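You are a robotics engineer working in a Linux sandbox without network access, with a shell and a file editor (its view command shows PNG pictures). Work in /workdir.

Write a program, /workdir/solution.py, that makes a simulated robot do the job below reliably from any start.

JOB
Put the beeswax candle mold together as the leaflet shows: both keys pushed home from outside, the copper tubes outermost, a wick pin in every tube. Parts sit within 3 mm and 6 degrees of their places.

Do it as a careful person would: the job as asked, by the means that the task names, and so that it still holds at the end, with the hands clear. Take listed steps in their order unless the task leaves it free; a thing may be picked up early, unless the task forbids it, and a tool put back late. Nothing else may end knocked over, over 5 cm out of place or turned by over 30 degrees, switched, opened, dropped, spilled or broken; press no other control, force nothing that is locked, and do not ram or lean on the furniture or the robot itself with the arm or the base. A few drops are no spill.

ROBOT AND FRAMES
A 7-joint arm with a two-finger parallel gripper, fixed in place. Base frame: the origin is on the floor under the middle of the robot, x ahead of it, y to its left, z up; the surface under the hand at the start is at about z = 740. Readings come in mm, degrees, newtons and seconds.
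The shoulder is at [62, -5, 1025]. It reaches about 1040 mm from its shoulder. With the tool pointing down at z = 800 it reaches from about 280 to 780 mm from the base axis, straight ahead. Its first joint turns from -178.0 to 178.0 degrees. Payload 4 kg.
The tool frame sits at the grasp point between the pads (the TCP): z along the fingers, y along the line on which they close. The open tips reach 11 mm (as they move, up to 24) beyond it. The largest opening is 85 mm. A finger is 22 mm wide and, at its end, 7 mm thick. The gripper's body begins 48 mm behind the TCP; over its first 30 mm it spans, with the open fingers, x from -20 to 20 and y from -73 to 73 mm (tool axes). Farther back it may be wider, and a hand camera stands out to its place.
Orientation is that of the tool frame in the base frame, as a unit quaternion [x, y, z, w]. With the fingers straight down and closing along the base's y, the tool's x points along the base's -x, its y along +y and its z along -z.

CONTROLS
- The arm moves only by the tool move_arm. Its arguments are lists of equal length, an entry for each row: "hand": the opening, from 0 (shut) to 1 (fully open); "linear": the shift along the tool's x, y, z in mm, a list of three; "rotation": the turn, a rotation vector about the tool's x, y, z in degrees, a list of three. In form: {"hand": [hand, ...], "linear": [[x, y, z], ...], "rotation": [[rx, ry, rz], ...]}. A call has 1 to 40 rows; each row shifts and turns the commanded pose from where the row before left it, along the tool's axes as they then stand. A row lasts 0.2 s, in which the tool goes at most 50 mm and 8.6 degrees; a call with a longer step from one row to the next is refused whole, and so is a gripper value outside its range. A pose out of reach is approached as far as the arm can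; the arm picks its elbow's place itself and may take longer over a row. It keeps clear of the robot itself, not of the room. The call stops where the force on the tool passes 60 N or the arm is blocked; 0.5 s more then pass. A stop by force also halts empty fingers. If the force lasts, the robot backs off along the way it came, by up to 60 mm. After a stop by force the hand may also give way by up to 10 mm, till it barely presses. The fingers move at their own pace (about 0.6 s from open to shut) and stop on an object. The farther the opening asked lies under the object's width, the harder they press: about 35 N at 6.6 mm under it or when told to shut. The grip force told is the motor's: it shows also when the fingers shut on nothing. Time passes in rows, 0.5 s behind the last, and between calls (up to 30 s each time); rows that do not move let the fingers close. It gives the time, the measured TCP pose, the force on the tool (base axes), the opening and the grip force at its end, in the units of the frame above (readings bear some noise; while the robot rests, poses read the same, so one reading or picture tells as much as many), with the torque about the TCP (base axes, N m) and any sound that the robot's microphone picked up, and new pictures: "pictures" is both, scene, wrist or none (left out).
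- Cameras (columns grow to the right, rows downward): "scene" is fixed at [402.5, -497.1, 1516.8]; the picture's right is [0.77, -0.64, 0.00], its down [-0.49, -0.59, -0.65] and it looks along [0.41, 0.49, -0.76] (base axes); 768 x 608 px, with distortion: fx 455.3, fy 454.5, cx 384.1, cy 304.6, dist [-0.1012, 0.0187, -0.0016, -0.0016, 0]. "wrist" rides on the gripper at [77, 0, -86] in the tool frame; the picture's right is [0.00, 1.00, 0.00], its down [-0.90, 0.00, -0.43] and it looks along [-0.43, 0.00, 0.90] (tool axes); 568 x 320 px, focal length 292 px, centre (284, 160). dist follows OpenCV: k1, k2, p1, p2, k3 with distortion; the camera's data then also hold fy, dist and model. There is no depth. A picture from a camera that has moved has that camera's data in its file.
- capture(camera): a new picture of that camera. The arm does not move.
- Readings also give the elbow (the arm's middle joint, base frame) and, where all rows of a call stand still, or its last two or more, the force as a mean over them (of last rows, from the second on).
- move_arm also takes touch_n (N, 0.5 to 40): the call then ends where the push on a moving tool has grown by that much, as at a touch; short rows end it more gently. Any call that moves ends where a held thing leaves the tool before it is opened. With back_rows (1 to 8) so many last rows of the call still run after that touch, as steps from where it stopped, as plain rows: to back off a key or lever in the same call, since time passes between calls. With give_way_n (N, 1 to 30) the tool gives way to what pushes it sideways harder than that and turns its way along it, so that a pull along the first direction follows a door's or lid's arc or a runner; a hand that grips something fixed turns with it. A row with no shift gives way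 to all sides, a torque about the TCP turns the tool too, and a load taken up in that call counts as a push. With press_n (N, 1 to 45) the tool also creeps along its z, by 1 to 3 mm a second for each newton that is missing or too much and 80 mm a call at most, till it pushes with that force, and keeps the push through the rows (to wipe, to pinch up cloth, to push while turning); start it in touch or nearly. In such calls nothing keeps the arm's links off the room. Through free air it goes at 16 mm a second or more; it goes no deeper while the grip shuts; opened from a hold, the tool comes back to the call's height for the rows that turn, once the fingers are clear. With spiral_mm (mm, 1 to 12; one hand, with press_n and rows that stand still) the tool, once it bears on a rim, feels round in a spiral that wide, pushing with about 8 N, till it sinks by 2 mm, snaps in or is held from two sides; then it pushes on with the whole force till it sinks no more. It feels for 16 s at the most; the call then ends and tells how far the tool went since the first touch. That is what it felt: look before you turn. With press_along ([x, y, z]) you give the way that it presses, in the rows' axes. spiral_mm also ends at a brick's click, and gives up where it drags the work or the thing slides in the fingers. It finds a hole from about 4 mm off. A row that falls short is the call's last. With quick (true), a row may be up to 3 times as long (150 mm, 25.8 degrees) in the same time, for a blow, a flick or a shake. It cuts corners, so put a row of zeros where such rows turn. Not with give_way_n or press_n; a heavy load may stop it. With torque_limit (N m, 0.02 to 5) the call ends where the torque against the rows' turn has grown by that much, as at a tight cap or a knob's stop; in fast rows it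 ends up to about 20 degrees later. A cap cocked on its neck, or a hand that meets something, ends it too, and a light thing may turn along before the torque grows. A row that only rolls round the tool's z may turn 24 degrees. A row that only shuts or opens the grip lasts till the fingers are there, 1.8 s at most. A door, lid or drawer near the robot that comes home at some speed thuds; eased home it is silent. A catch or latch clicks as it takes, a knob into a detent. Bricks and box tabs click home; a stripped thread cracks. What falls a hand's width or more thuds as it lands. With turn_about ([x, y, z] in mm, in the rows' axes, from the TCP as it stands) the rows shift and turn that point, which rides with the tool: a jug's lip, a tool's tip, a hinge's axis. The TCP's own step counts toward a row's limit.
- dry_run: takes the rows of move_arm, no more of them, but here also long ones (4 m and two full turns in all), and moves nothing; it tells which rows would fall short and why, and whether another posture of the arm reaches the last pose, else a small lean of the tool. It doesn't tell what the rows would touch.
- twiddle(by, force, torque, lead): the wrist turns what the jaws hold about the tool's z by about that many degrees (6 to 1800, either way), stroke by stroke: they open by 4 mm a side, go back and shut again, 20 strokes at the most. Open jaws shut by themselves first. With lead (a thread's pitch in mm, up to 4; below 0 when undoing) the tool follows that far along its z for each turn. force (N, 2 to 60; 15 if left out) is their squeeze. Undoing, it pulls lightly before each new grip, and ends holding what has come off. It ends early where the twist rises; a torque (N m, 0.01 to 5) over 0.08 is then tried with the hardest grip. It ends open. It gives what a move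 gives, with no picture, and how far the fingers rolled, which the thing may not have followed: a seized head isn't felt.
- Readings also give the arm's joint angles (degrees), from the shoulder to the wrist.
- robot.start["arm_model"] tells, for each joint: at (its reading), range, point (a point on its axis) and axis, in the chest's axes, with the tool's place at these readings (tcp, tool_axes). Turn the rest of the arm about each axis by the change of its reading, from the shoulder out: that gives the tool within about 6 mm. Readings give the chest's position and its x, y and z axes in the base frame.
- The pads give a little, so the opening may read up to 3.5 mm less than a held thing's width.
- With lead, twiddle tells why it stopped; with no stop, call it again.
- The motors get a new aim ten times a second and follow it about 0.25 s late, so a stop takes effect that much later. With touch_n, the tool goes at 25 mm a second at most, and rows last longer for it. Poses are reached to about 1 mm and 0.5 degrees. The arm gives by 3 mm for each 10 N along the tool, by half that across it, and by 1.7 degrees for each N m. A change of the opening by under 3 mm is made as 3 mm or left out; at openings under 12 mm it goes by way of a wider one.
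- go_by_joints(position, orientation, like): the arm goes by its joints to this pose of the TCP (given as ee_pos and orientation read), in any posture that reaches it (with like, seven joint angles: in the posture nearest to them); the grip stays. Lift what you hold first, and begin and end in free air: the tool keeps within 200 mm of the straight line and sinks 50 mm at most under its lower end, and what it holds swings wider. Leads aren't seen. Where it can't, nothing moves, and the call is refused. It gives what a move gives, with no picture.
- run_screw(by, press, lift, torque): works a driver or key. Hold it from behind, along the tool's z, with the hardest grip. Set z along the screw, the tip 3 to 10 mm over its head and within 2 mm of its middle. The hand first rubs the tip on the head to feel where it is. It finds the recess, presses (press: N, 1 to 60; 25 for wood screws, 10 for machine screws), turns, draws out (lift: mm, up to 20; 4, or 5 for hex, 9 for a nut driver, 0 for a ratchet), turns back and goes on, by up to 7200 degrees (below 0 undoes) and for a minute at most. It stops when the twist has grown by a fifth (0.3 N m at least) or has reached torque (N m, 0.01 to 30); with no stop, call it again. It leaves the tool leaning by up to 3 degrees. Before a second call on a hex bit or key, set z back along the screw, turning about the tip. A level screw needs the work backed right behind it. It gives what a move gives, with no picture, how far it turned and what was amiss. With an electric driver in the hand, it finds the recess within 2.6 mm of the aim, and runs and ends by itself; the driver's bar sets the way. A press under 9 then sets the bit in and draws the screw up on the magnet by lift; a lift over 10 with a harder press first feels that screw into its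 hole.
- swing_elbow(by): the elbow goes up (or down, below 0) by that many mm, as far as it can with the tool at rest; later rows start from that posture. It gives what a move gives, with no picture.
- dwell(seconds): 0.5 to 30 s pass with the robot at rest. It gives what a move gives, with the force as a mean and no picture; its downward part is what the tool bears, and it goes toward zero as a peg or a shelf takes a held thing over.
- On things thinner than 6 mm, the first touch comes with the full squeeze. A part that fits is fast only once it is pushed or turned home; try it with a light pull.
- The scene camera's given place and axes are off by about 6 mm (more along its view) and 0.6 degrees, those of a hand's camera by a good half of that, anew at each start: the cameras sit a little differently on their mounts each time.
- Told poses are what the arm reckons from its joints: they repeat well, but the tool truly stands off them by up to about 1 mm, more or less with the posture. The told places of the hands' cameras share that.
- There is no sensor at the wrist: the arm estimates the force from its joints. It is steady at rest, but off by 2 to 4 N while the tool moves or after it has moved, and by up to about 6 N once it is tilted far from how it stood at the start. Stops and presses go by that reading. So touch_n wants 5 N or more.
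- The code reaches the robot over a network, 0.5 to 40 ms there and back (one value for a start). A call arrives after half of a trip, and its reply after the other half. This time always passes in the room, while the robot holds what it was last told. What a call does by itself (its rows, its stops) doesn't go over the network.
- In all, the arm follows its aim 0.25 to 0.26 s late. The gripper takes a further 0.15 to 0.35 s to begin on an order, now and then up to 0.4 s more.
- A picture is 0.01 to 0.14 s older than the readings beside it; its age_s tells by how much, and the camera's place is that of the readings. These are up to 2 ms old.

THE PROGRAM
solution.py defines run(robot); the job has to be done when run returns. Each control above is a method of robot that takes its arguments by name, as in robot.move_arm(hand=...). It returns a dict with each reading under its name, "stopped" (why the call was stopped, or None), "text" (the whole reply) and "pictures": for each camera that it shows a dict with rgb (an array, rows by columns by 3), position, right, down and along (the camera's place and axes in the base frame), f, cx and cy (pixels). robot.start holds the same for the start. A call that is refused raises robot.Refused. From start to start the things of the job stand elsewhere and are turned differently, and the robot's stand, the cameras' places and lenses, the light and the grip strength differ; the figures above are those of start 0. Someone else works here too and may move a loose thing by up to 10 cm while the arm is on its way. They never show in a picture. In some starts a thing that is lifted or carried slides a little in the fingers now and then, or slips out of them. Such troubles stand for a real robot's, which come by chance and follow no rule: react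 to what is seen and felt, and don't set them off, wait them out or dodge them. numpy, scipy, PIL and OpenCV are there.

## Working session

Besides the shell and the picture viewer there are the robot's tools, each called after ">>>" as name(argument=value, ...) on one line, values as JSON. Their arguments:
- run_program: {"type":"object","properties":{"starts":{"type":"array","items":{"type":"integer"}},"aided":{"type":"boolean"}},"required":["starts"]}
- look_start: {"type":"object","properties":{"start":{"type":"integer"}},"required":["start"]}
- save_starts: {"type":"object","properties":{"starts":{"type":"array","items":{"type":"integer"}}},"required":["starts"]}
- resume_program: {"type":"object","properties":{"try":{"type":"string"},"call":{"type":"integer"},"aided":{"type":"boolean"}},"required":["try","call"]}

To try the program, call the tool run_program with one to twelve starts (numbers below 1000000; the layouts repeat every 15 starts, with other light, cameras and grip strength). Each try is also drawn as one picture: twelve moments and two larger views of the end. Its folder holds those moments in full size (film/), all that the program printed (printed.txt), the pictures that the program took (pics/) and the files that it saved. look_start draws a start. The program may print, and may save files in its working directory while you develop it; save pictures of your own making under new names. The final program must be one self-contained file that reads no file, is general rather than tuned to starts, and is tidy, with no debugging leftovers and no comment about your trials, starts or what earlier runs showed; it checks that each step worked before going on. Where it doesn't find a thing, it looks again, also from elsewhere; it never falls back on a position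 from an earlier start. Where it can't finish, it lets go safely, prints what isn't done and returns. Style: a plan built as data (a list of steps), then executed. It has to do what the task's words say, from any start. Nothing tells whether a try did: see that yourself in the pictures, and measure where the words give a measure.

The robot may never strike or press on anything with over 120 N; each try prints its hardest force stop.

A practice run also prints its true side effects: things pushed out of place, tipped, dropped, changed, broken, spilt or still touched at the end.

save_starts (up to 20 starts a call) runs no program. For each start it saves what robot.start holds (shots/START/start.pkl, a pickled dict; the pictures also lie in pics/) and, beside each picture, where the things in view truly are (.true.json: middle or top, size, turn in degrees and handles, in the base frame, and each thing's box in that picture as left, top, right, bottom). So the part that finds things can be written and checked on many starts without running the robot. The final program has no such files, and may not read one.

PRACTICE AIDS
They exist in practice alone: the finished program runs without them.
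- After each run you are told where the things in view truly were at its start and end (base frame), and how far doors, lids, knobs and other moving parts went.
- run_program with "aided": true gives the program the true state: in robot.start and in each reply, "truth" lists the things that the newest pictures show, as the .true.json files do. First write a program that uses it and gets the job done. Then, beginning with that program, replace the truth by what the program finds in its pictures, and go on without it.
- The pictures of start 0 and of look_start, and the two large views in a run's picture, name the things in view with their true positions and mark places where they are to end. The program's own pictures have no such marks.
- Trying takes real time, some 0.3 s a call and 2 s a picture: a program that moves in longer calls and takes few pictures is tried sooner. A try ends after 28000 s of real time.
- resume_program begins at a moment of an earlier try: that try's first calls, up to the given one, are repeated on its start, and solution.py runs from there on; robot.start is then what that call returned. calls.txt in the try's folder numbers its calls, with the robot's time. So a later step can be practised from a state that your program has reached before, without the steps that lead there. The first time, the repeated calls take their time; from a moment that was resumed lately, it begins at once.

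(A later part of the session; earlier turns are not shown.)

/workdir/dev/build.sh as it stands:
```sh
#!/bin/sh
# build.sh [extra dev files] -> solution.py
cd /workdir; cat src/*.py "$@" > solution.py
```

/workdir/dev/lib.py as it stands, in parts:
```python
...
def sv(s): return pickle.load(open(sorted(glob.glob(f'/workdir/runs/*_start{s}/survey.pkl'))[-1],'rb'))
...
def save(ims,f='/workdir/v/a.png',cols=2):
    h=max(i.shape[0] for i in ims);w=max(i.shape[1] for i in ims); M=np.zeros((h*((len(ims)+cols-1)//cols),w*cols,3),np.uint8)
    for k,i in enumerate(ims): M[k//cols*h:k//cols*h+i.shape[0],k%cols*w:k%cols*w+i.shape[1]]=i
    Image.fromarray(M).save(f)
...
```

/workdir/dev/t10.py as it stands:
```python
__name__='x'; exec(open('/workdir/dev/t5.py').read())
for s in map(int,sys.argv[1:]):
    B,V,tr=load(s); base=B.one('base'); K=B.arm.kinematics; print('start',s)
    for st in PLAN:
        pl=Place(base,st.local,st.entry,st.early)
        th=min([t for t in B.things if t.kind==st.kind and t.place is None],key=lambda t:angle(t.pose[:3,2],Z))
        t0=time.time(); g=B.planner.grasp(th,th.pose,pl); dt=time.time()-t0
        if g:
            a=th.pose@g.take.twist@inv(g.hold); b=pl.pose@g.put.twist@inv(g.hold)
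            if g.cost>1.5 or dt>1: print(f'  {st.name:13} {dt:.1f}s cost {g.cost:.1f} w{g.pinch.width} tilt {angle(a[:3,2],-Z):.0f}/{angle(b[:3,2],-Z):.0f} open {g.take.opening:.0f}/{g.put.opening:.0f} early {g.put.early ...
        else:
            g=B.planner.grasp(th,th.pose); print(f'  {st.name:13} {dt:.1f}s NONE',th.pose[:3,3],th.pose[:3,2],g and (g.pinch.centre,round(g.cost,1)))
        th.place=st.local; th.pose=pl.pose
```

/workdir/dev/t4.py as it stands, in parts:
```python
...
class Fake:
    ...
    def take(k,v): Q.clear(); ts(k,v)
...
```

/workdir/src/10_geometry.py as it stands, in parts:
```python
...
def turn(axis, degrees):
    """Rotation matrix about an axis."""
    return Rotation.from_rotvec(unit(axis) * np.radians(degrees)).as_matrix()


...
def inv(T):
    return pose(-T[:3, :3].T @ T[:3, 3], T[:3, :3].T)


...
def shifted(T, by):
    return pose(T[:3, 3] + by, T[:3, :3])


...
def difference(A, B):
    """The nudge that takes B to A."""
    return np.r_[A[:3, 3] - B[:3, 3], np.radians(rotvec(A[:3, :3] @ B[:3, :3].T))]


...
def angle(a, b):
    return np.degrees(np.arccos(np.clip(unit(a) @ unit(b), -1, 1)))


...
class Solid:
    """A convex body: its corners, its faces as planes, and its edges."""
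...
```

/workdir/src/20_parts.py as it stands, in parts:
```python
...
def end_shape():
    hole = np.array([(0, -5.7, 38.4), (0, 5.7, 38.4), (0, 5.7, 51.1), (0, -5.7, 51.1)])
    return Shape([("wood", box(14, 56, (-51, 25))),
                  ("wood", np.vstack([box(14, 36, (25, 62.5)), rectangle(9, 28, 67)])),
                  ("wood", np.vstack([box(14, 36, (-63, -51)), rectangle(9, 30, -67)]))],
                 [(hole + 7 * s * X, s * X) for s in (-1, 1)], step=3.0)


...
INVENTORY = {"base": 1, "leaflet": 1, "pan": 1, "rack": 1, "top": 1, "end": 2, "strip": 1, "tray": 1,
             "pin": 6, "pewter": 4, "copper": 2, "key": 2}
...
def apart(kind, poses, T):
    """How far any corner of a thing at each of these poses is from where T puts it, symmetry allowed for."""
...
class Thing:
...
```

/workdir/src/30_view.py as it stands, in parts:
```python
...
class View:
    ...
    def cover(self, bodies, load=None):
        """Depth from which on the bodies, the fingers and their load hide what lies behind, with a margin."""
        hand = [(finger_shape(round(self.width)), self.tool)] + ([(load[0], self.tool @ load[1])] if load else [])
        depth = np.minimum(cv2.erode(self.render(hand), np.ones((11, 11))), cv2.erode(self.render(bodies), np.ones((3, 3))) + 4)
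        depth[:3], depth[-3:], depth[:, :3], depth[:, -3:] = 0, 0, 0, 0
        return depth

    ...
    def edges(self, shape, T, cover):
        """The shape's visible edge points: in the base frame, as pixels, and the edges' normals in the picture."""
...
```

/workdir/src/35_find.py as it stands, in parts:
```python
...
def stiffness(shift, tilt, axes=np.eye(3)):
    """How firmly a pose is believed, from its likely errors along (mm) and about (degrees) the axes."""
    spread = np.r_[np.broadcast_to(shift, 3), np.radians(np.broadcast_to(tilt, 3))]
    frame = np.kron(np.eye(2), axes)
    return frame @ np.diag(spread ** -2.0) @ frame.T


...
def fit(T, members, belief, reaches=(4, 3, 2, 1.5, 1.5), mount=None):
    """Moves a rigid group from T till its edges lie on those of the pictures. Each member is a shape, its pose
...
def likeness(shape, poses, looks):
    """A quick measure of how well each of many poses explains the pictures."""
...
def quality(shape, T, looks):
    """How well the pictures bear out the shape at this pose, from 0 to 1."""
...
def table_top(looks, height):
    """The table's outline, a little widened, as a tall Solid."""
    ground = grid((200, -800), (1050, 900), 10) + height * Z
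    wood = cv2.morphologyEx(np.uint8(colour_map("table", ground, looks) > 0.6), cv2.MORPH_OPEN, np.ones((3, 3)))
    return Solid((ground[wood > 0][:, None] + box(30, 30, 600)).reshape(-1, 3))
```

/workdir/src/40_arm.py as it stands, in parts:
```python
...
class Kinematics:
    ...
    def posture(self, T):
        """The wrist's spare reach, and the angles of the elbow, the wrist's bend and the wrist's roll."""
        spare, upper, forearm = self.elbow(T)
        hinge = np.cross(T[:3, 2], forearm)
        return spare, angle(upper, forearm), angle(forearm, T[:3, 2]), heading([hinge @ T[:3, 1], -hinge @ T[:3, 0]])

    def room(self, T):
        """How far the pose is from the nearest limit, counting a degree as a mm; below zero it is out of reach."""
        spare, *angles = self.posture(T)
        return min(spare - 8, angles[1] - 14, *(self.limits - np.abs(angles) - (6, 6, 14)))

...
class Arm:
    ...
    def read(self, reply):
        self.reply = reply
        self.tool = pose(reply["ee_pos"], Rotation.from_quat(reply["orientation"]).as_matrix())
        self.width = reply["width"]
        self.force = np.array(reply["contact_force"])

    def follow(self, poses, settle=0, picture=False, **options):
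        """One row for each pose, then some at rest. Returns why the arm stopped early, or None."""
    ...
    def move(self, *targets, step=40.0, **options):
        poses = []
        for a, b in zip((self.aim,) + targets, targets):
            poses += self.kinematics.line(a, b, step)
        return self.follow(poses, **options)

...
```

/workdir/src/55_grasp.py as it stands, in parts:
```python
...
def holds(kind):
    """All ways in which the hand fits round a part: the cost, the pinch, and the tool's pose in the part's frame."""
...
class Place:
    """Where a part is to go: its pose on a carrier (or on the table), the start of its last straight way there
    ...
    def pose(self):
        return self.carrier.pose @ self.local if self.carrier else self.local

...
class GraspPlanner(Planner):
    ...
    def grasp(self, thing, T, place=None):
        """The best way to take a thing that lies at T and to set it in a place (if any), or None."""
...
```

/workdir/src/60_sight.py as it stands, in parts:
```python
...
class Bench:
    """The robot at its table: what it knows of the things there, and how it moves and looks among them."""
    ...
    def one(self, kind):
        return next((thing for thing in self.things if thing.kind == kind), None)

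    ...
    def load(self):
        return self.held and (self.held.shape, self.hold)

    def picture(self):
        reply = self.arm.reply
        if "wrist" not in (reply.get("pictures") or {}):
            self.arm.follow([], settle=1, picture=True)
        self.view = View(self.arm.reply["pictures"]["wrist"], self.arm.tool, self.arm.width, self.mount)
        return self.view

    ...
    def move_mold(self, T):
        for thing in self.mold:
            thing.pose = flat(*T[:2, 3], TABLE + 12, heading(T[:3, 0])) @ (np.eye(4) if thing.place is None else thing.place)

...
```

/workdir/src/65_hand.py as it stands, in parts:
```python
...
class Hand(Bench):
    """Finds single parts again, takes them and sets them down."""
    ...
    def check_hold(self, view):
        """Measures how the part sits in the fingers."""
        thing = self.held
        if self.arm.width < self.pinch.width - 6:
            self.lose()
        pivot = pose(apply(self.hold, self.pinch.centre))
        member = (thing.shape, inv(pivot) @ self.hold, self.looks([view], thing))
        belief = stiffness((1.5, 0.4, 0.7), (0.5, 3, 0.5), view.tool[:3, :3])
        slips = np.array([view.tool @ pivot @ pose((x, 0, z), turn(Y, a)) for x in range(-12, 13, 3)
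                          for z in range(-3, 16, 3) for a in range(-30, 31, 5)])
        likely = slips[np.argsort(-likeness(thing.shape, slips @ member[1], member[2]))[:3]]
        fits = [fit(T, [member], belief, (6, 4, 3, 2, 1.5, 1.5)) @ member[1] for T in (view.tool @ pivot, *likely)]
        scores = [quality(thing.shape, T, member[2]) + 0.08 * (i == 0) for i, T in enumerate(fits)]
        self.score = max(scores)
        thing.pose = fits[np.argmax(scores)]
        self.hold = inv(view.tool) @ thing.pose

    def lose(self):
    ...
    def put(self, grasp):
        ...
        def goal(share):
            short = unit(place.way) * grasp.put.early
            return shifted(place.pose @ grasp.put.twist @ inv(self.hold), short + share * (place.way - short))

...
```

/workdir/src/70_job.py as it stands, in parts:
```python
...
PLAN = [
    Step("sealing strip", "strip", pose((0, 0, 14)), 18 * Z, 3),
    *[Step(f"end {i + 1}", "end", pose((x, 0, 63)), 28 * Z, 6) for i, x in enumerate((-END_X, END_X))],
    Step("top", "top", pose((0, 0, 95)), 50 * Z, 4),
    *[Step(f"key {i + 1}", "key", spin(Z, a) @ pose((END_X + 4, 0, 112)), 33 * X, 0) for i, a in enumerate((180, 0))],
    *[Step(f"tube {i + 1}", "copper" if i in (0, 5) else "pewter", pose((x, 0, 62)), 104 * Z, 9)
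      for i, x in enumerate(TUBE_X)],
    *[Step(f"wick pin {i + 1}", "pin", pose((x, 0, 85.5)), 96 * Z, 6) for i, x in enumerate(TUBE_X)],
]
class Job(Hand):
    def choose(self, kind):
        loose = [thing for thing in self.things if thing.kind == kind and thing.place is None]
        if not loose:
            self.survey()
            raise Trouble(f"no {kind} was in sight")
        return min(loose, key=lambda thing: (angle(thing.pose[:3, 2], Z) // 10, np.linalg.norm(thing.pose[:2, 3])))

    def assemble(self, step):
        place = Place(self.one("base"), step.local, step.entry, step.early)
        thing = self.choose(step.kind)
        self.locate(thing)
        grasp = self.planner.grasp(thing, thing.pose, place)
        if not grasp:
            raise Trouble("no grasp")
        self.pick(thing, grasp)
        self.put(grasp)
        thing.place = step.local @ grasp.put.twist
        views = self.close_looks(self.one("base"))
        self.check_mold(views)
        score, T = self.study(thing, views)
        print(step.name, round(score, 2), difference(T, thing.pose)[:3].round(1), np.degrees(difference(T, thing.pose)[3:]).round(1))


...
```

```bash
cd /workdir
cat > dev/hooks.py <<'E'


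# ---- dev hooks
import time,pickle,builtins,traceback,os
np.set_printoptions(precision=1,suppress=True,linewidth=200)
_T0=time.time(); _J=[None]; _N=[0]
def log(*a):
    j=_J[0]; pre=f'[{_N[0]:3d} {j.arm.reply["t"]:5.0f} {time.time()-_T0:4.0f}]' if j else ''
    with open('log.txt','a') as f: builtins.print(pre,*a,file=f)
def print(*a): builtins.print(*a); log('PRINT',*a)
def dd(A,B,R=np.eye(3)): d=difference(A,B); return f'{R.T@d[:3]} {np.degrees(R.T@d[3:])}'
def _overlay(v,bodies,name):
    im=cv2.resize(v.rgb,None,fx=2,fy=2,interpolation=cv2.INTER_CUBIC)
    for k,(sh,T) in enumerate(bodies):
        for u in (v.edges(sh,T,v.cover([b for j,b in enumerate(bodies) if j!=k]))[1]+.5)*2-.5: cv2.circle(im,(int(round(u[0])),int(round(u[1]))),1,(0,255,255),-1)
    cv2.imwrite(f'o{_N[0]:03d}_{name}.jpg',im[...,::-1])
def _wrap(cls,name,after=None,before=None):
    f=getattr(cls,name)
    def g(self,*a,**k):
        pre=before(self,*a,**k) if before else None
        r=f(self,*a,**k)
        if after: after(self,r,pre,*a,**k)
        return r
    setattr(cls,name,g)
def _read(self,r,pre,reply):
    if reply is not self.robot.start: _N[0]+=1
    t=reply.get('text','')
    if reply.get('stopped') or 'out of reach' in t or 'sound' in t.lower():
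        log('   reply',reply.get('stopped'),'|',' '.join(l for l in t.split('\n') if 'out of reach' in l or 'sound' in l.lower())[:160],'F',self.force,'w',self.width)
_wrap(Arm,'read',_read)
_wrap(Bench,'__init__',lambda self,r,p,*a:_J.__setitem__(0,self))
def _state(self,name): pickle.dump((self.mount,[(t.kind,t.pose,t.place) for t in self.things],self.table_top.corners),open(f's{_N[0]:03d}_{name}.pkl','wb'))
_wrap(Bench,'survey',lambda self,*a:(log('survey',dd(self.mount[0],np.eye(4)),{k:sum(t.kind==k for t in self.things) for k in INVENTORY if sum(t.kind==k for t in self.things)!=INVENTORY[k]}),_state(self,'survey')))
_wrap(Hand,'locate',lambda self,r,pre,th,*a,**k:log('locate',th.kind,th.pose[:3,3],'up',(100*th.pose[:3,2]).round(),'moved',round(float(apart(th.kind,th.pose,pre)),1),'q',round(self.score,2)),lambda self,th,*a,**k:th.pose)
_wrap(Hand,'study',lambda self,r,pre,th,*a,**k:log('  study',th.kind,round(r[0],2),dd(r[1],th.pose)))
def _ch(self,r,pre,view): log('  hold',round(self.score,2),dd(self.hold,pre),'w',self.arm.width); _overlay(view,[self.held.body]+[t.body for t in self.mold if t.kind in('base','top','end')],'hold')
_wrap(Hand,'check_hold',_ch,lambda self,v:self.hold)
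_wrap(Bench,'fit_mold',lambda self,r,pre,*a,**k:log('  mold',round(r,2),dd(self.one('base').pose,pre,pre[:3,:3])),lambda self,*a,**k:self.one('base').pose)
def _pk(self,th,g):
    a=th.pose@g.take.twist@inv(g.hold); b=g.place.pose@g.put.twist@inv(g.hold) if g.place else a; K=self.arm.kinematics
    log(f'pick {th.kind} cost {g.cost:.1f} at {g.pinch.centre} w{g.pinch.width} tilt {angle(a[:3,2],-Z):.0f}/{angle(b[:3,2],-Z):.0f} open {g.take.opening:.0f}/{g.put.opening:.0f} early {g.put.early} room {K.room(a):.0f}/{K.room(b):.0f}')
_wrap(Hand,'pick',None,_pk)
_wrap(Job,'assemble',None,lambda self,step:(log('=====',step.name),_state(self,step.name.replace(' ',''))))
if os.path.exists('/workdir/dev/resume.txt'):
    _sv=Bench.survey
    def _resumed(self):
        Bench.survey=_sv; m,th,area=pickle.load(open(open('/workdir/dev/resume.txt').read().strip(),'rb'))
        self.mount[0]=m[0]; self.things[:]=[Thing(*t) for t in th]; self.table_top=Solid(area); self.picture()
        PLAN[:]=[s for s in PLAN if not any(t.place is not None and np.linalg.norm((t.place-s.local)[:3,3])<1 for t in self.things)]
    Bench.survey=_resumed
E
cat > dev/x1.py <<'E'
def _probe(self,short,inward,goal):
    a=self.arm
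    def st(tag): log('   ',tag,'depth',round((a.tool-goal)[:3,3]@inward,2),'F',round(-a.force@inward,1),a.force,'lat',dd(a.tool,goal,goal[:3,:3]))
    st('first')
    for i in range(7):
        a.follow([shifted(a.aim,inward*1.5)],settle=2); st('push')
        if -a.force@inward>20 or (self.held.kind=='key' and i>1): break
    back=a.aim
    if self.held.kind!='key':
        for i in range(5): a.follow([shifted(a.aim,-inward*2.5)],settle=2); st('pull')
        a.move(shifted(back,-4*inward),step=3,settle=2); st('again')
Hand.after_insert=_probe
E
sh dev/build.sh dev/hooks.py dev/x1.py
```

```text
(no output)
```

>>> run_program(starts=[39])

```text
start 39: the program crashed; ended at 312 s after 138 calls; force stops 0; side effects: none; picture: runs/011_start39/film.png
truly, at the start (base frame, mm): mold base middle [603.0, 75.0, 752.0], turned -175.0 degrees; sealing strip middle [625.0, 327.0, 758.0], turned 0.0 degrees; mold end middle [580.0, 263.0, 816.0], turned -90.0 degrees; locking key middle [489.0, 273.0, 758.0], turned 23.0 degrees; mold end middle [680.0, 263.0, 816.0], turned -90.0 degrees; locking key middle [556.0, 190.0, 750.0], turned -32.0 degrees; mold top middle [585.0, 402.0, 764.0], turned 0.0 degrees; copper tube middle [497.0, -295.0, 802.0], turned -89.0 degrees; wick pin middle [643.0, -224.0, 803.0], turned -89.0 degrees; pewter tube middle [479.0, -160.0, 751.0], turned 135.0 degrees; wick pin middle [643.0, -294.0, 803.0], turned -89.0 degrees; pewter tube middle [790.0, -349.0, 751.0], turned -142.0 degrees; wick pin middle [644.0, -364.0, 803.0], turned -89.0 degrees; pewter tube middle [562.0, -294.0, 802.0], turned -89.0 degrees; wick pin middle [707.0, -223.0, 803.0], turned -89.0 degrees; pewter tube middle [613.0,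 -344.0, 799.0], turned -155.0 degrees
truly, at the end (base frame, mm): mold base middle [605.0, 75.0, 752.0], turned -175.0 degrees; sealing strip middle [605.0, 75.0, 764.0], turned 5.0 degrees; mold end middle [488.0, 65.0, 814.0], turned 5.0 degrees; locking key middle [489.0, 273.0, 758.0], turned 23.0 degrees; mold end middle [723.0, 85.0, 814.0], turned 5.0 degrees; locking key middle [556.0, 190.0, 750.0], turned -32.0 degrees; mold top middle [606.0, 75.0, 846.0], turned 5.0 degrees; wick pin middle [643.0, -224.0, 803.0], turned -89.0 degrees; pewter tube middle [479.0, -160.0, 751.0], turned 135.0 degrees; wick pin middle [643.0, -294.0, 803.0], turned -89.0 degrees; pewter tube middle [790.0, -349.0, 751.0], turned -142.0 degrees; wick pin middle [644.0, -364.0, 803.0], turned -89.0 degrees; pewter tube middle [562.0, -294.0, 802.0], turned -89.0 degrees; wick pin middle [707.0, -223.0, 803.0], turned -89.0 degrees; pewter tube middle [613.0, -344.0, 799.0], turned -155.0 degrees; wick pin middle [709.0, -293.0, 803.0], turned -89.0 degrees
sealing strip 0.86 [ 0.5  0.2 -1.9] [-1.2 -0.3  0. ]
end 1 0.65 [-0.3 -0.2 -1.7] [0.1 0.3 0.6]
end 2 0.8 [ 0.2  0.1 -2.3] [ 0.1 -0.1  0.2]
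top 0.81 [ 0.6  0.4 -1.9] [ 0.1  0.  -0. ]
Traceback (most recent call last):
  File "solution.py", line 1433, in run
    job.assemble(step)
    ~~~~~~~~~~~~^^^^^^
  File "solution.py", line 1454, in g
    r=f(self,*a,**k)
  File "solution.py", line 1419, in assemble
    raise Trouble("no grasp")
<run_path>.Trouble: no grasp
```

```bash
cd /workdir && cut -c1-190 runs/011_start39/log.txt
```

```text
[ 14    40   45]   mold 0.89 [-4.1  7.4 -0.3] [-0.1  0.1  0.1]
[ 22    78  129] survey [-2.8  2.9  2.1] [-0.2 -0.5 -0.1] {}
[ 22    78  129] ===== sealing strip
[ 24   113  155] locate strip [625.4 326.4 757.3] up [  0.   2. 100.] moved 0.8 q 0.67
[ 24   113  156] pick strip cost 0.8 at (0, 0, 4) w30 tilt 1/0 open 50/50 early 3 room 45/35
[ 26   120  161]   study strip 0.47 [-1.2  0.3  0.2] [ 0.1 -0.4 -0. ]
[ 31   126  170]   hold 0.32 [-0.9  0.1  0.6] [ 0.  -2.3  0.6] w 28.8
[ 32   131  182]   hold 0.24 [-1.   0.5  3.3] [ 0.1  0.8 -0.1] w 28.8
[ 32   131  182]   mold 0.61 [-0. -0.  0.] [0. 0. 0.]
[ 33   133  185]   hold 0.31 [0.4 0.4 0.7] [ 0.1  0.5 -0.1] w 28.8
[ 33   133  185]   mold 0.5 [-0. -0.  0.] [0. 0. 0.]
[ 34   134  187]     first depth 1.16 F -1.9 [-0.6  0.3 -1.9] lat [-0.3  0.1  1.2] [0.3 0.1 0.1]
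[ 35   136  190]     push depth 2.16 F -2.1 [-0.9 -0.4 -2.1] lat [-0.3 -0.1  2.2] [ 0.1 -0.1  0.3]
[ 36   137  192]     push depth 2.56 F 0.8 [-2.5  0.1  0.8] lat [-0.4 -0.3  2.5] [ 0.1 -0.1  0.3]
[ 37   138  194]     push depth 3.36 F 2.9 [-2.1 -0.2  2.9] lat [-0.1  0.1  3.4] [0.  0.2 0.3]
[ 38   139  196]     push depth 4.46 F 4.0 [-2.7 -0.5  4. ] lat [-0.2 -0.1  4.5] [0.  0.5 0.1]
[ 39   140  199]     push depth 5.66 F 3.5 [-2.  -0.3  3.5] lat [-0.2 -0.1  5.7] [0.  0.2 0.3]
[ 40   141  201]     push depth 7.86 F 3.5 [0.6 1.  3.5] lat [ 0.3 -0.1  7.9] [-0.  -1.   0.3]
[ 41   142  204]     push depth 8.36 F 4.3 [0.8 0.7 4.3] lat [ 0.4 -0.1  8.4] [-0.  -1.2  0.3]
[ 42   144  206]     pull depth 7.76 F 1.5 [0.5 1.  1.5] lat [ 0.1 -0.1  7.8] [-0.  -0.7  0.3]
[ 43   145  208]     pull depth 6.76 F -1.3 [ 0.   0.5 -1.3] lat [-0.3  0.1  6.8] [ 0.1 -0.3  0.3]
[ 44   146  210]     pull depth 3.56 F -0.5 [-0.2  0.2 -0.5] lat [-0.1 -0.   3.6] [ 0.1 -0.3  0.3]
[ 45   147  212]     pull depth 1.26 F -0.7 [-0.2  0.7 -0.7] lat [0.1 0.  1.3] [ 0.1 -0.3  0.3]
[ 46   148  213]     pull depth -0.64 F -1.3 [ 0.   1.  -1.3] lat [ 0.   0.1 -0.6] [ 0.1 -0.3  0.3]
[ 47   149  216]     again depth 4.06 F -1.2 [ 0.9  1.  -1.2] lat [0.2 0.1 4.1] [ 0.1 -0.3  0.3]
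[ 52   161  227]   mold 0.79 [ 0.3 -0.1  0. ] [ 0.   0.  -0.1]
[ 52   161  227]   study strip 0.86 [ 0.5  0.2 -1.9] [-1.2 -0.3  0. ]
[ 52   161  227] PRINT sealing strip 0.86 [ 0.5  0.2 -1.9] [-1.2 -0.3  0. ]
[ 52   161  227] ===== end 1
[ 54   167  233] locate end [579.3 263.2 815.5] up [ -0.   0. 100.] moved 1.5 q 0.77
[ 54   167  234] pick end cost 0.3 at (0, 0, 48) w14 tilt 0/0 open 34/34 early 0 room 47/34
[ 56   173  240]   study end 0.71 [ 0.1 -0.7 -0.3] [0.3 0.5 0.3]
[ 61   179  250]   hold 0.85 [0.3 0.5 0.3] [ 0.2 -0.1  0.2] w 14.1
[ 62   184  258]   hold 0.73 [ 0.2 -0.1  0. ] [0.  0.3 0. ] w 14.1
[ 62   184  258]   mold 0.81 [ 1.5 -0.2  0. ] [0. 0. 0.]
[ 63   186  262]     first depth 0.84 F -0.3 [-1.2 -0.8 -0.3] lat [-0.5 -0.8  0.8] [-0.1  0.2 -0.2]
[ 64   187  263]     push depth 1.64 F 0.7 [-1.2 -0.3  0.7] lat [-0.5 -0.8  1.6] [ 0.   0.1 -0.2]
[ 65   188  266]     push depth 1.64 F 4.5 [-1.5 -0.3  4.5] lat [-0.4 -0.6  1.6] [-0.1  0.  -0.1]
[ 66   189  268]     push depth 1.64 F 6.7 [-1.8 -0.9  6.7] lat [-0.4 -0.4  1.6] [ 0.  -0.1 -0.1]
[ 67   190  270]     push depth 1.74 F 10.9 [-2.4 -1.  10.9] lat [-0.2  0.2  1.7] [ 0.  -0.1 -0.1]
[ 68   191  272]     push depth 1.74 F 14.7 [-3.4 -1.6 14.7] lat [-0.2  0.2  1.7] [-0.1  0.  -0.1]
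[ 69   192  274]     push depth 1.74 F 16.0 [-2.1 -2.1 16. ] lat [-0.1  0.2  1.7] [-0.1  0.  -0.1]
[ 70   194  276]     push depth 1.74 F 18.1 [-2.6 -2.1 18.1] lat [-0.1  0.3  1.7] [-0.1 -0.1 -0.2]
[ 71   195  278]     pull depth 1.74 F 14.2 [-1.8 -2.  14.2] lat [-0.1  0.3  1.7] [-0.1 -0.1 -0.2]
[ 72   196  280]     pull depth 1.74 F 10.0 [-1.2 -1.9 10. ] lat [-0.1  0.1  1.7] [-0.2 -0.  -0.2]
[ 73   197  282]     pull depth 1.74 F 3.7 [ 0.1 -1.4  3.7] lat [-0.1 -0.2  1.7] [-0.4 -0.  -0.1]
[ 74   198  285]     pull depth 1.64 F 0.7 [-0.7 -1.1  0.7] lat [-0.1 -0.2  1.6] [ 0.   0.1 -0.1]
[ 75   199  287]     pull depth -1.36 F 0.1 [-0.6 -0.5  0.1] lat [-0.3 -0.1 -1.4] [-0.1  0.2 -0.1]
[ 76   200  289]     again depth 0.14 F -0.2 [-0.2  0.3 -0.2] lat [-0.1  0.1  0.1] [ 0.3 -0.1 -0.2]
[ 80   208  298]   mold 0.82 [-0.6  0.1  0. ] [ 0.   0.  -0.1]
[ 80   208  298]   study end 0.65 [-0.3 -0.2 -1.7] [0.1 0.3 0.6]
[ 80   208  298] PRINT end 1 0.65 [-0.3 -0.2 -1.7] [0.1 0.3 0.6]
[ 80   208  298] ===== end 2
[ 82   213  306] locate end [680.3 262.8 815.5] up [  0.   0. 100.] moved 1.2 q 0.73
[ 82   213  306] pick end cost 0.3 at (0, 0, 48) w14 tilt 0/0 open 34/34 early 0 room 30/32
[ 84   218  312]   study end 0.67 [-0.5 -0.5  0. ] [ 0.2 -0.1 -0.1]
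[ 89   225  321]   hold 0.81 [-1.   0.5 -0. ] [ 0.4 -0.2  0.4] w 14.1
[ 90   229  331]   hold 0.8 [ 0.3 -0.   0.2] [-0.1  0.1  0.1] w 14.1
[ 90   229  331]   mold 0.82 [-0.1  0.5  0. ] [ 0.   0.  -0.1]
[ 91   232  334]     first depth 1.54 F -0.8 [-1.   0.3 -0.8] lat [ 0.4 -0.1  1.5] [-0.4 -0.  -0.4]
[ 92   233  337]     push depth 1.64 F 2.0 [-1.1  0.7  2. ] lat [ 0.4 -0.1  1.6] [-0.4 -0.  -0.4]
[ 93   234  339]     push depth 1.64 F 4.5 [-1.4  0.7  4.5] lat [ 0.6 -0.1  1.6] [-0.3 -0.1 -0.4]
[ 94   235  341]     push depth 1.64 F 5.7 [-2.   0.8  5.7] lat [0.7 0.1 1.6] [-0.3 -0.1 -0.4]
[ 95   236  343]     push depth 1.74 F 8.2 [-2.6  0.8  8.2] lat [0.7 0.2 1.7] [-0.2 -0.2 -0.4]
[ 96   237  346]     push depth 1.74 F 9.4 [-3.2  0.7  9.4] lat [0.7 0.4 1.7] [-0.3 -0.1 -0.3]
[ 97   238  348]     push depth 1.54 F 10.6 [-3.4  0.6 10.6] lat [0.6 0.5 1.5] [-0.3 -0.1 -0.3]
[ 98   240  351]     push depth 1.54 F 12.9 [-3.8  0.5 12.9] lat [0.6 1.  1.5] [-0.3 -0.1 -0.3]
[ 99   241  353]     pull depth 1.54 F 10.6 [-2.6  1.2 10.6] lat [0.6 0.6 1.5] [-0.3 -0.1 -0.4]
[100   242  355]     pull depth 1.54 F 7.0 [-2.4  0.7  7. ] lat [0.6 0.6 1.5] [-0.3 -0.1 -0.3]
[101   243  357]     pull depth 1.54 F 4.3 [-1.9  0.3  4.3] lat [0.5 0.7 1.5] [-0.3 -0.1 -0.4]
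[102   244  359]     pull depth 1.44 F 0.2 [-0.8  0.3  0.2] lat [0.3 0.2 1.4] [-0.4  0.  -0.4]
[103   245  363]     pull depth -0.46 F -0.8 [-1.6 -0.1 -0.8] lat [ 0.5  0.1 -0.5] [-0.4  0.1 -0.3]
[104   246  366]     again depth 0.64 F -0.9 [-0.7  0.2 -0.9] lat [0.5 0.4 0.6] [ 0.1 -0.2 -0.4]
[108   253  374]   mold 0.8 [-0.1 -0.3  0. ] [0.  0.  0.2]
[108   253  374]   study end 0.8 [ 0.2  0.1 -2.3] [ 0.1 -0.1  0.2]
[108   253  374] PRINT end 2 0.8 [ 0.2  0.1 -2.3] [ 0.1 -0.1  0.2]
[108   253  374] ===== top
[110   260  380] locate top [585.6 402.  763.9] up [  0.  -1. 100.] moved 1.1 q 0.9
[110   260  381] pick top cost 0.1 at (0, 0, 0) w56 tilt 0/0 open 76/76 early 0 room 46/44
[112   268  386]   study top 0.86 [-1.4 -0.6 -1.1] [ 0.1 -0.2 -0. ]
[117   274  395]   hold 0.83 [ 0.7  0.8 -0.6] [-0.1 -0.1 -0.1] w 56.1
[118   279  403]   hold 0.8 [-0.2 -0.2 -0.1] [ 0.1 -0.   0. ] w 56.1
[118   279  403]   mold 0.0 [0. 0. 0.] [ 0.  0. -0.]
[119   282  409]     first depth 1.36 F -1.8 [-0.9  1.5 -1.8] lat [0.6 0.1 1.4] [ 0.3 -0.1  0.1]
[120   283  411]     push depth 1.86 F 1.0 [-1.8  1.2  1. ] lat [0.6 0.1 1.9] [0.4 0.  0.1]
[121   284  413]     push depth 2.06 F 3.0 [-2.1  1.   3. ] lat [ 0.5 -0.   2.1] [0.4 0.  0.1]
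[122   286  415]     push depth 2.06 F 6.2 [-2.6  0.8  6.2] lat [0.9 0.  2.1] [0.5 0.  0.1]
[123   287  417]     push depth 1.76 F 7.8 [-3.   0.7  7.8] lat [ 1.6 -0.1  1.8] [0.5 0.  0.1]
[124   288  419]     push depth 1.86 F 11.0 [-3.3  1.2 11. ] lat [ 1.4 -0.1  1.9] [0.5 0.  0.1]
[125   289  421]     push depth 1.86 F 12.5 [-3.7  0.9 12.5] lat [ 1.5 -0.   1.9] [0.5 0.  0.1]
[126   290  423]     push depth 1.86 F 15.4 [-4.3  0.2 15.4] lat [ 1.8 -0.1  1.9] [0.4 0.1 0.1]
[127   291  426]     pull depth 1.96 F 10.6 [-3.5  1.  10.6] lat [ 1.4 -0.1  2. ] [0.5 0.1 0.1]
[128   292  428]     pull depth 1.96 F 7.1 [-3.   1.3  7.1] lat [ 1.2 -0.1  2. ] [0.5 0.3 0.1]
[129   293  430]     pull depth 1.66 F 2.8 [-1.9  1.   2.8] lat [0.8 0.1 1.7] [0.5 0.1 0. ]
[130   295  433]     pull depth 1.56 F -0.7 [-1.2  1.2 -0.7] lat [0.9 0.1 1.6] [0.3 0.1 0.1]
[131   296  435]     pull depth -0.44 F -1.8 [-0.2  1.9 -1.8] lat [ 0.5  0.1 -0.4] [ 0.2 -0.1  0.1]
[132   297  438]     again depth 0.86 F -1.5 [-0.1  1.5 -1.5] lat [ 1.6 -0.5  0.9] [ 0.3 -0.1  0.1]
[136   306  447]   mold 0.74 [1.  0.4 0. ] [0. 0. 0.]
[136   306  447]   study top 0.81 [ 0.6  0.4 -1.9] [ 0.1  0.  -0. ]
[136   306  447] PRINT top 0.81 [ 0.6  0.4 -1.9] [ 0.1  0.  -0. ]
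[136   306  447] ===== key 1
[138   312  453] locate key [489.5 273.  758.1] up [ -2.  -1. 100.] moved 1.3 q 0.81
```

View /workdir/runs/011_start39/film.png

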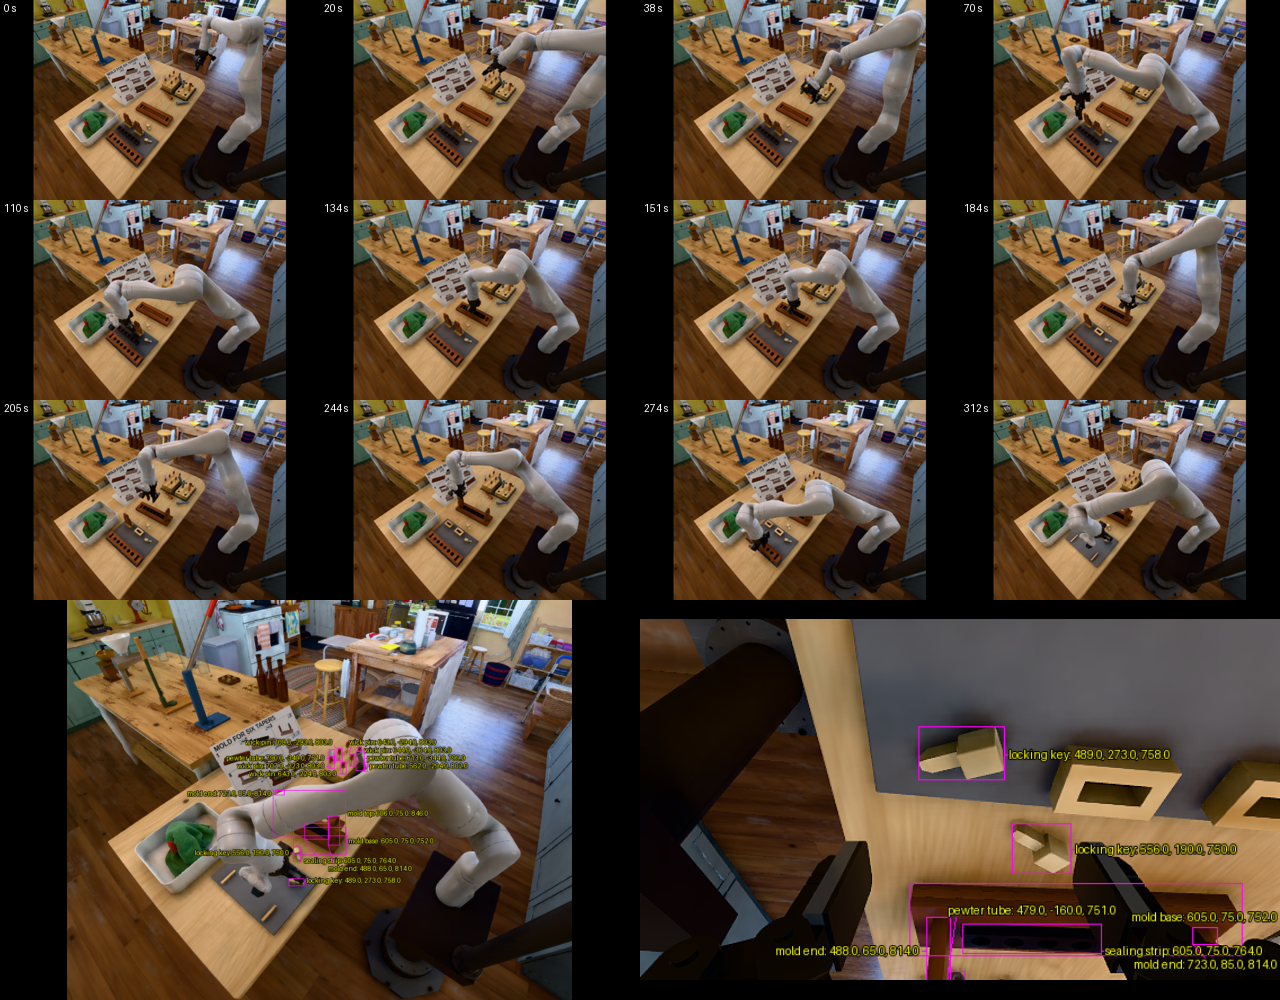

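```bash
cd /workdir
cat >> dev/lib.py <<'E'
class Fake:
    def __init__(s,d): s.start=d[0]
def state(f):
    B=Job(Fake(sv(39))); m,th,area=pickle.load(open(f,'rb')); B.mount[0]=m[0]; B.things[:]=[Thing(*t) for t in th]; B.table_top=Solid(area); return B
E
python - <<'E'
exec(open('/workdir/dev/lib.py').read())
B=state('/workdir/runs/011_start39/s136_key1.pkl'); st=PLAN[4]; pl=Place(B.one('base'),st.local,st.entry,st.early)
for th in [t for t in B.things if t.kind=='key']:
    print(th.pose[:3], B.planner.grasp(th,th.pose,pl) is not None,B.planner.grasp(th,th.pose) is not None)
th=B.choose('key'); K=B.arm.kinematics
for c,p,tool in holds('key'):
    if abs(tool[2,2])>.9 and tool[2,2]<0 and p.centre[0]==15.5 and c==0: print(tool[:3,2],tool[:3,0],np.round(K.posture(th.pose@tool)),np.round(K.posture(pl.pose@tool)))
save([cv2.imread(f)[...,::-1][::1] for f in sorted(glob.glob('/workdir/runs/011_start39/o*.jpg'))[:4]])
E
```

```text
[[  0.92  -0.39  -0.   489.15]
 [  0.39   0.92  -0.01 272.92]
 [  0.     0.01   1.   757.48]] False True
[[  0.85   0.53   0.02 555.34]
 [ -0.53   0.85   0.02 190.32]
 [ -0.    -0.03   1.   749.04]] True True
[ 0.  0. -1.] [-1.  0.  0.] [209.  90.  43. 171.] [290. 107.  47.  -4.]
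[-0.26  0.   -0.97] [-0.97  0.    0.26] [127.  69.  69. 174.] [372. 123.  24.  -7.]
[ 0.26  0.   -0.97] [-0.97  0.   -0.26] [294. 108.  16. 161.] [214.  91.  68.  -3.]
[ 0.  0. -1.] [ 1. -0.  0.] [209.  90.  43.  -9.] [290. 107.  47. 176.]
[ 0.26  0.   -0.97] [ 0.97 -0.    0.26] [294. 108.  16. -19.] [214.  91.  68. 177.]
[-0.26  0.   -0.97] [ 0.97  0.   -0.26] [127.  69.  69.  -6.] [372. 123.  24. 173.]
```

View /workdir/v/a.png

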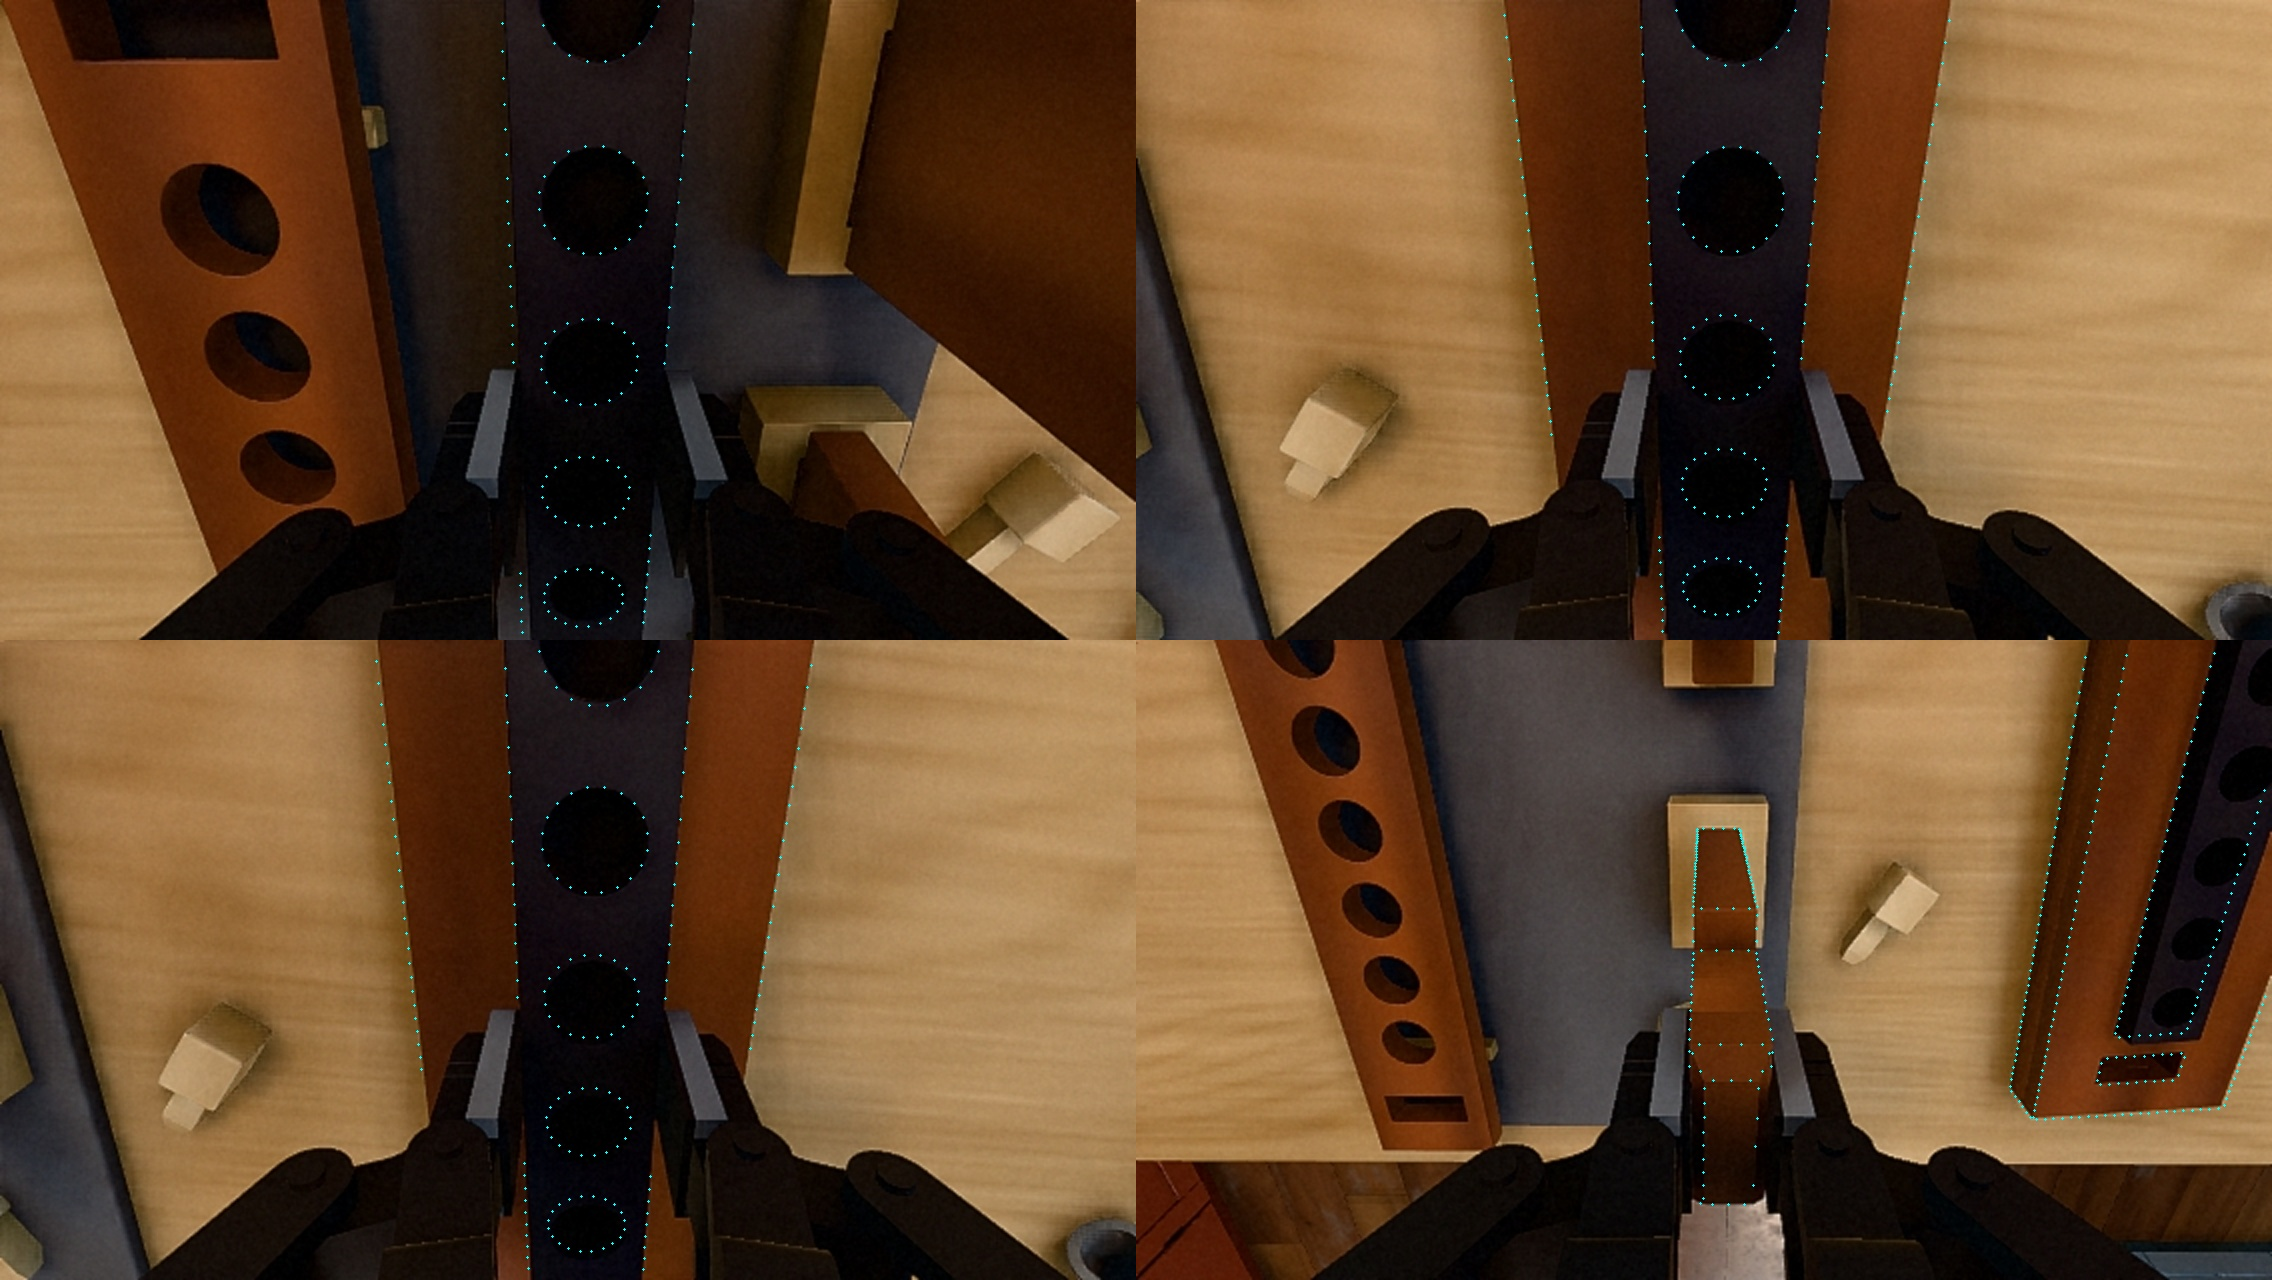

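```bash
cd /workdir && python - <<'E'
def sub(p,*pairs):
    s=open(p).read()
    for a,b in zip(pairs[::2],pairs[1::2]):
        assert a in s,(p,a)
        s=s.replace(a,b)
    open(p,'w').write(s)
open('dev/sub.py','w').write('''def sub(p,*pairs):
    p='/workdir/'+p; s=open(p).read()
    for a,b in zip(pairs[::2],pairs[1::2]):
        if isinstance(a,tuple): a=s[s.index(a[0]):s.index(a[1],s.index(a[0])) if a[1] else None]
        assert a in s,(p,a)
        s=s.replace(a,b)
    open(p,'w').write(s)
''')
exec(open('dev/sub.py').read())
sub('src/70_job.py','(0, 0, 14)), 18 * Z','(0, 0, 12)), 20 * Z','(x, 0, 63)','(x, 0, 61.5)','(0, 0, 95)','(0, 0, 93.5)','0, 112)','0, 110.5)','(x, 0, 62)','(x, 0, 60.5)','(x, 0, 85.5)','(x, 0, 84)',
 'def choose(self, kind):','def choose(self, kind, place):',
 ('        return min(loose','\n    def assemble'),'''        loose.sort(key=lambda thing: (angle(thing.pose[:3, 2], Z) // 10, np.linalg.norm(thing.pose[:2, 3])))
        return next((thing for thing in loose if self.planner.grasp(thing, thing.pose, place)), loose[0])
''','self.choose(step.kind)','self.choose(step.kind, place)')
sub('src/20_parts.py','(-51, 25)','(-49.5, 25)','(-63, -51)','(-63, -49.5)')
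sub('src/40_arm.py','(6, 6, 14)','(6, 6, 3)')
sub('src/65_hand.py',('        belief = stiffness((1.5, 0.4','        self.score = max'),'''        slips = np.array([view.tool @ pivot @ pose((x, 0, z), turn(Y, a)) for x in range(-12, 13, 3)
                          for z in range(-3, 16, 3) for a in range(-30, 31, 5)])
        likely = slips[np.argsort(-likeness(thing.shape, slips @ member[1], member[2]))[:3]]
        starts = [(view.tool @ pivot, (0.4, 0.15, 0.15), 0.8)] + [(T, (2, 0.3, 2), 3) for T in (view.tool @ pivot, *likely)]
        fits = [fit(T, [member], stiffness(shift, (0.2, pitch, 0.2), view.tool[:3, :3]), (6, 4, 3, 2, 1.5, 1.5)) @ member[1]
                for T, shift, pitch in starts]
        scores = [quality(thing.shape, T, member[2]) + 0.1 * (i == 0) for i, T in enumerate(fits)]
        self.scores = scores
''')
sub('dev/hooks.py',"log('  hold',round(self.score,2),","log('  hold',[int(100*q) for q in self.scores],",
"        PLAN[:]=[s for s in PLAN if not any(t.place is not None and np.linalg.norm((t.place-s.local)[:3,3])<1 for t in self.things)]",
"""        for s in list(PLAN):
            for t in self.things:
                if t.place is not None and t.kind==s.kind and np.linalg.norm((t.place-s.local)[:3,3])<3: t.place[:3,3]=s.local[:3,3]; PLAN.remove(s)
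        self.move_mold(self.one('base').pose)""")
E
cat > dev/x1.py <<'E'
PLAN[:]=[s for s in PLAN if s.name not in('tube 3','tube 4','tube 5','tube 6') and not(s.kind=='pin' and s.name[-1]>'2')]
def _probe(self,short,inward,goal):
    a=self.arm
    def st(tag): log('   ',tag,'depth',round((a.tool-goal)[:3,3]@inward,2),'F',round(-a.force@inward,1),a.force,'lat',dd(a.tool,goal,goal[:3,:3]))
    st('first')
    for i in range(6):
        a.follow([shifted(a.aim,inward*(1.5 if self.held.kind=='key' else 3))],settle=2); st('push')
        if -a.force@inward>14 or (self.held.kind=='key' and i>1): break
    back=a.aim
    if self.held.kind!='key':
        for i in range(3): a.follow([shifted(a.aim,-inward*4)],settle=2); st('pull')
        a.move(shifted(back,-4*inward),step=3,settle=2); st('again')
Hand.after_insert=_probe
E
echo /workdir/runs/011_start39/s136_key1.pkl > dev/resume.txt; sh dev/build.sh dev/hooks.py dev/x1.py
```

```text
(no output)
```

>>> resume_program(try="011_start39", call=136)

```text
start 39: the program crashed; ended at 319 s after 4 calls; force stops 0; side effects: none; picture: runs/012_start39/film.png
truly, at the start (base frame, mm): mold base middle [603.0, 75.0, 752.0], turned -175.0 degrees; sealing strip middle [625.0, 327.0, 758.0], turned 0.0 degrees; mold end middle [580.0, 263.0, 816.0], turned -90.0 degrees; locking key middle [489.0, 273.0, 758.0], turned 23.0 degrees; mold end middle [680.0, 263.0, 816.0], turned -90.0 degrees; locking key middle [556.0, 190.0, 750.0], turned -32.0 degrees; mold top middle [585.0, 402.0, 764.0], turned 0.0 degrees; copper tube middle [497.0, -295.0, 802.0], turned -89.0 degrees; wick pin middle [643.0, -224.0, 803.0], turned -89.0 degrees; pewter tube middle [479.0, -160.0, 751.0], turned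 135.0 degrees; wick pin middle [643.0, -294.0, 803.0], turned -89.0 degrees; pewter tube middle [790.0, -349.0, 751.0], turned -142.0 degrees; wick pin middle [644.0, -364.0, 803.0], turned -89.0 degrees; pewter tube middle [562.0, -294.0, 802.0], turned -89.0 degrees; wick pin middle [707.0, -223.0, 803.0], turned -89.0 degrees; pewter tube middle [613.0, -344.0, 799.0], turned -155.0 degrees
truly, at the end (base frame, mm): mold base middle [605.0, 75.0, 752.0], turned -175.0 degrees; sealing strip middle [605.0, 75.0, 764.0], turned 5.0 degrees; mold end middle [488.0, 65.0, 814.0], turned 5.0 degrees; locking key middle [549.0, 341.0, 758.0], turned 25.0 degrees; locking key middle [556.0, 190.0, 750.0], turned -32.0 degrees; mold top middle [606.0, 75.0, 846.0], turned 5.0 degrees; copper tube middle [497.0, -295.0, 802.0], turned -89.0 degrees; pewter tube middle [479.0, -160.0, 751.0], turned 135.0 degrees; pewter tube middle [562.0, -294.0, 802.0], turned -89.0 degrees; pewter tube middle [613.0, -344.0, 799.0], turned -155.0 degrees; copper tube middle [627.0, -160.0, 751.0], turned -113.0 degrees; frame board middle [585.0, 335.0, 753.0], turned -90.0 degrees; wash pan middle [885.0, 415.0, 777.0], turned -90.0 degrees; green t-shirt middle [892.0, 418.0, 778.0], its own corners (two of the hem, then the upper outer ends) [[822.0, 418.0, 746.0], [879.0, 417.0, 745.0], [920.0, 324.0, 745.0], [833.0, 500.0, 749.0]], the middle of its top edge [984.0, 411.0, 745.0], 21% lying open
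Traceback (most recent call last):
  File "solution.py", line 1436, in run
    job.assemble(step)
    ~~~~~~~~~~~~^^^^^^
  File "solution.py", line 1457, in g
    r=f(self,*a,**k)
  File "solution.py", line 1423, in assemble
    self.pick(thing, grasp)
    ~~~~~~~~~^^^^^^^^^^^^^^
  File "solution.py", line 1457, in g
    r=f(self,*a,**k)
  File "solution.py", line 1310, in pick
    raise Trouble(f"the {thing.kind} has moved")
<run_path>.Trouble: the key has moved
```

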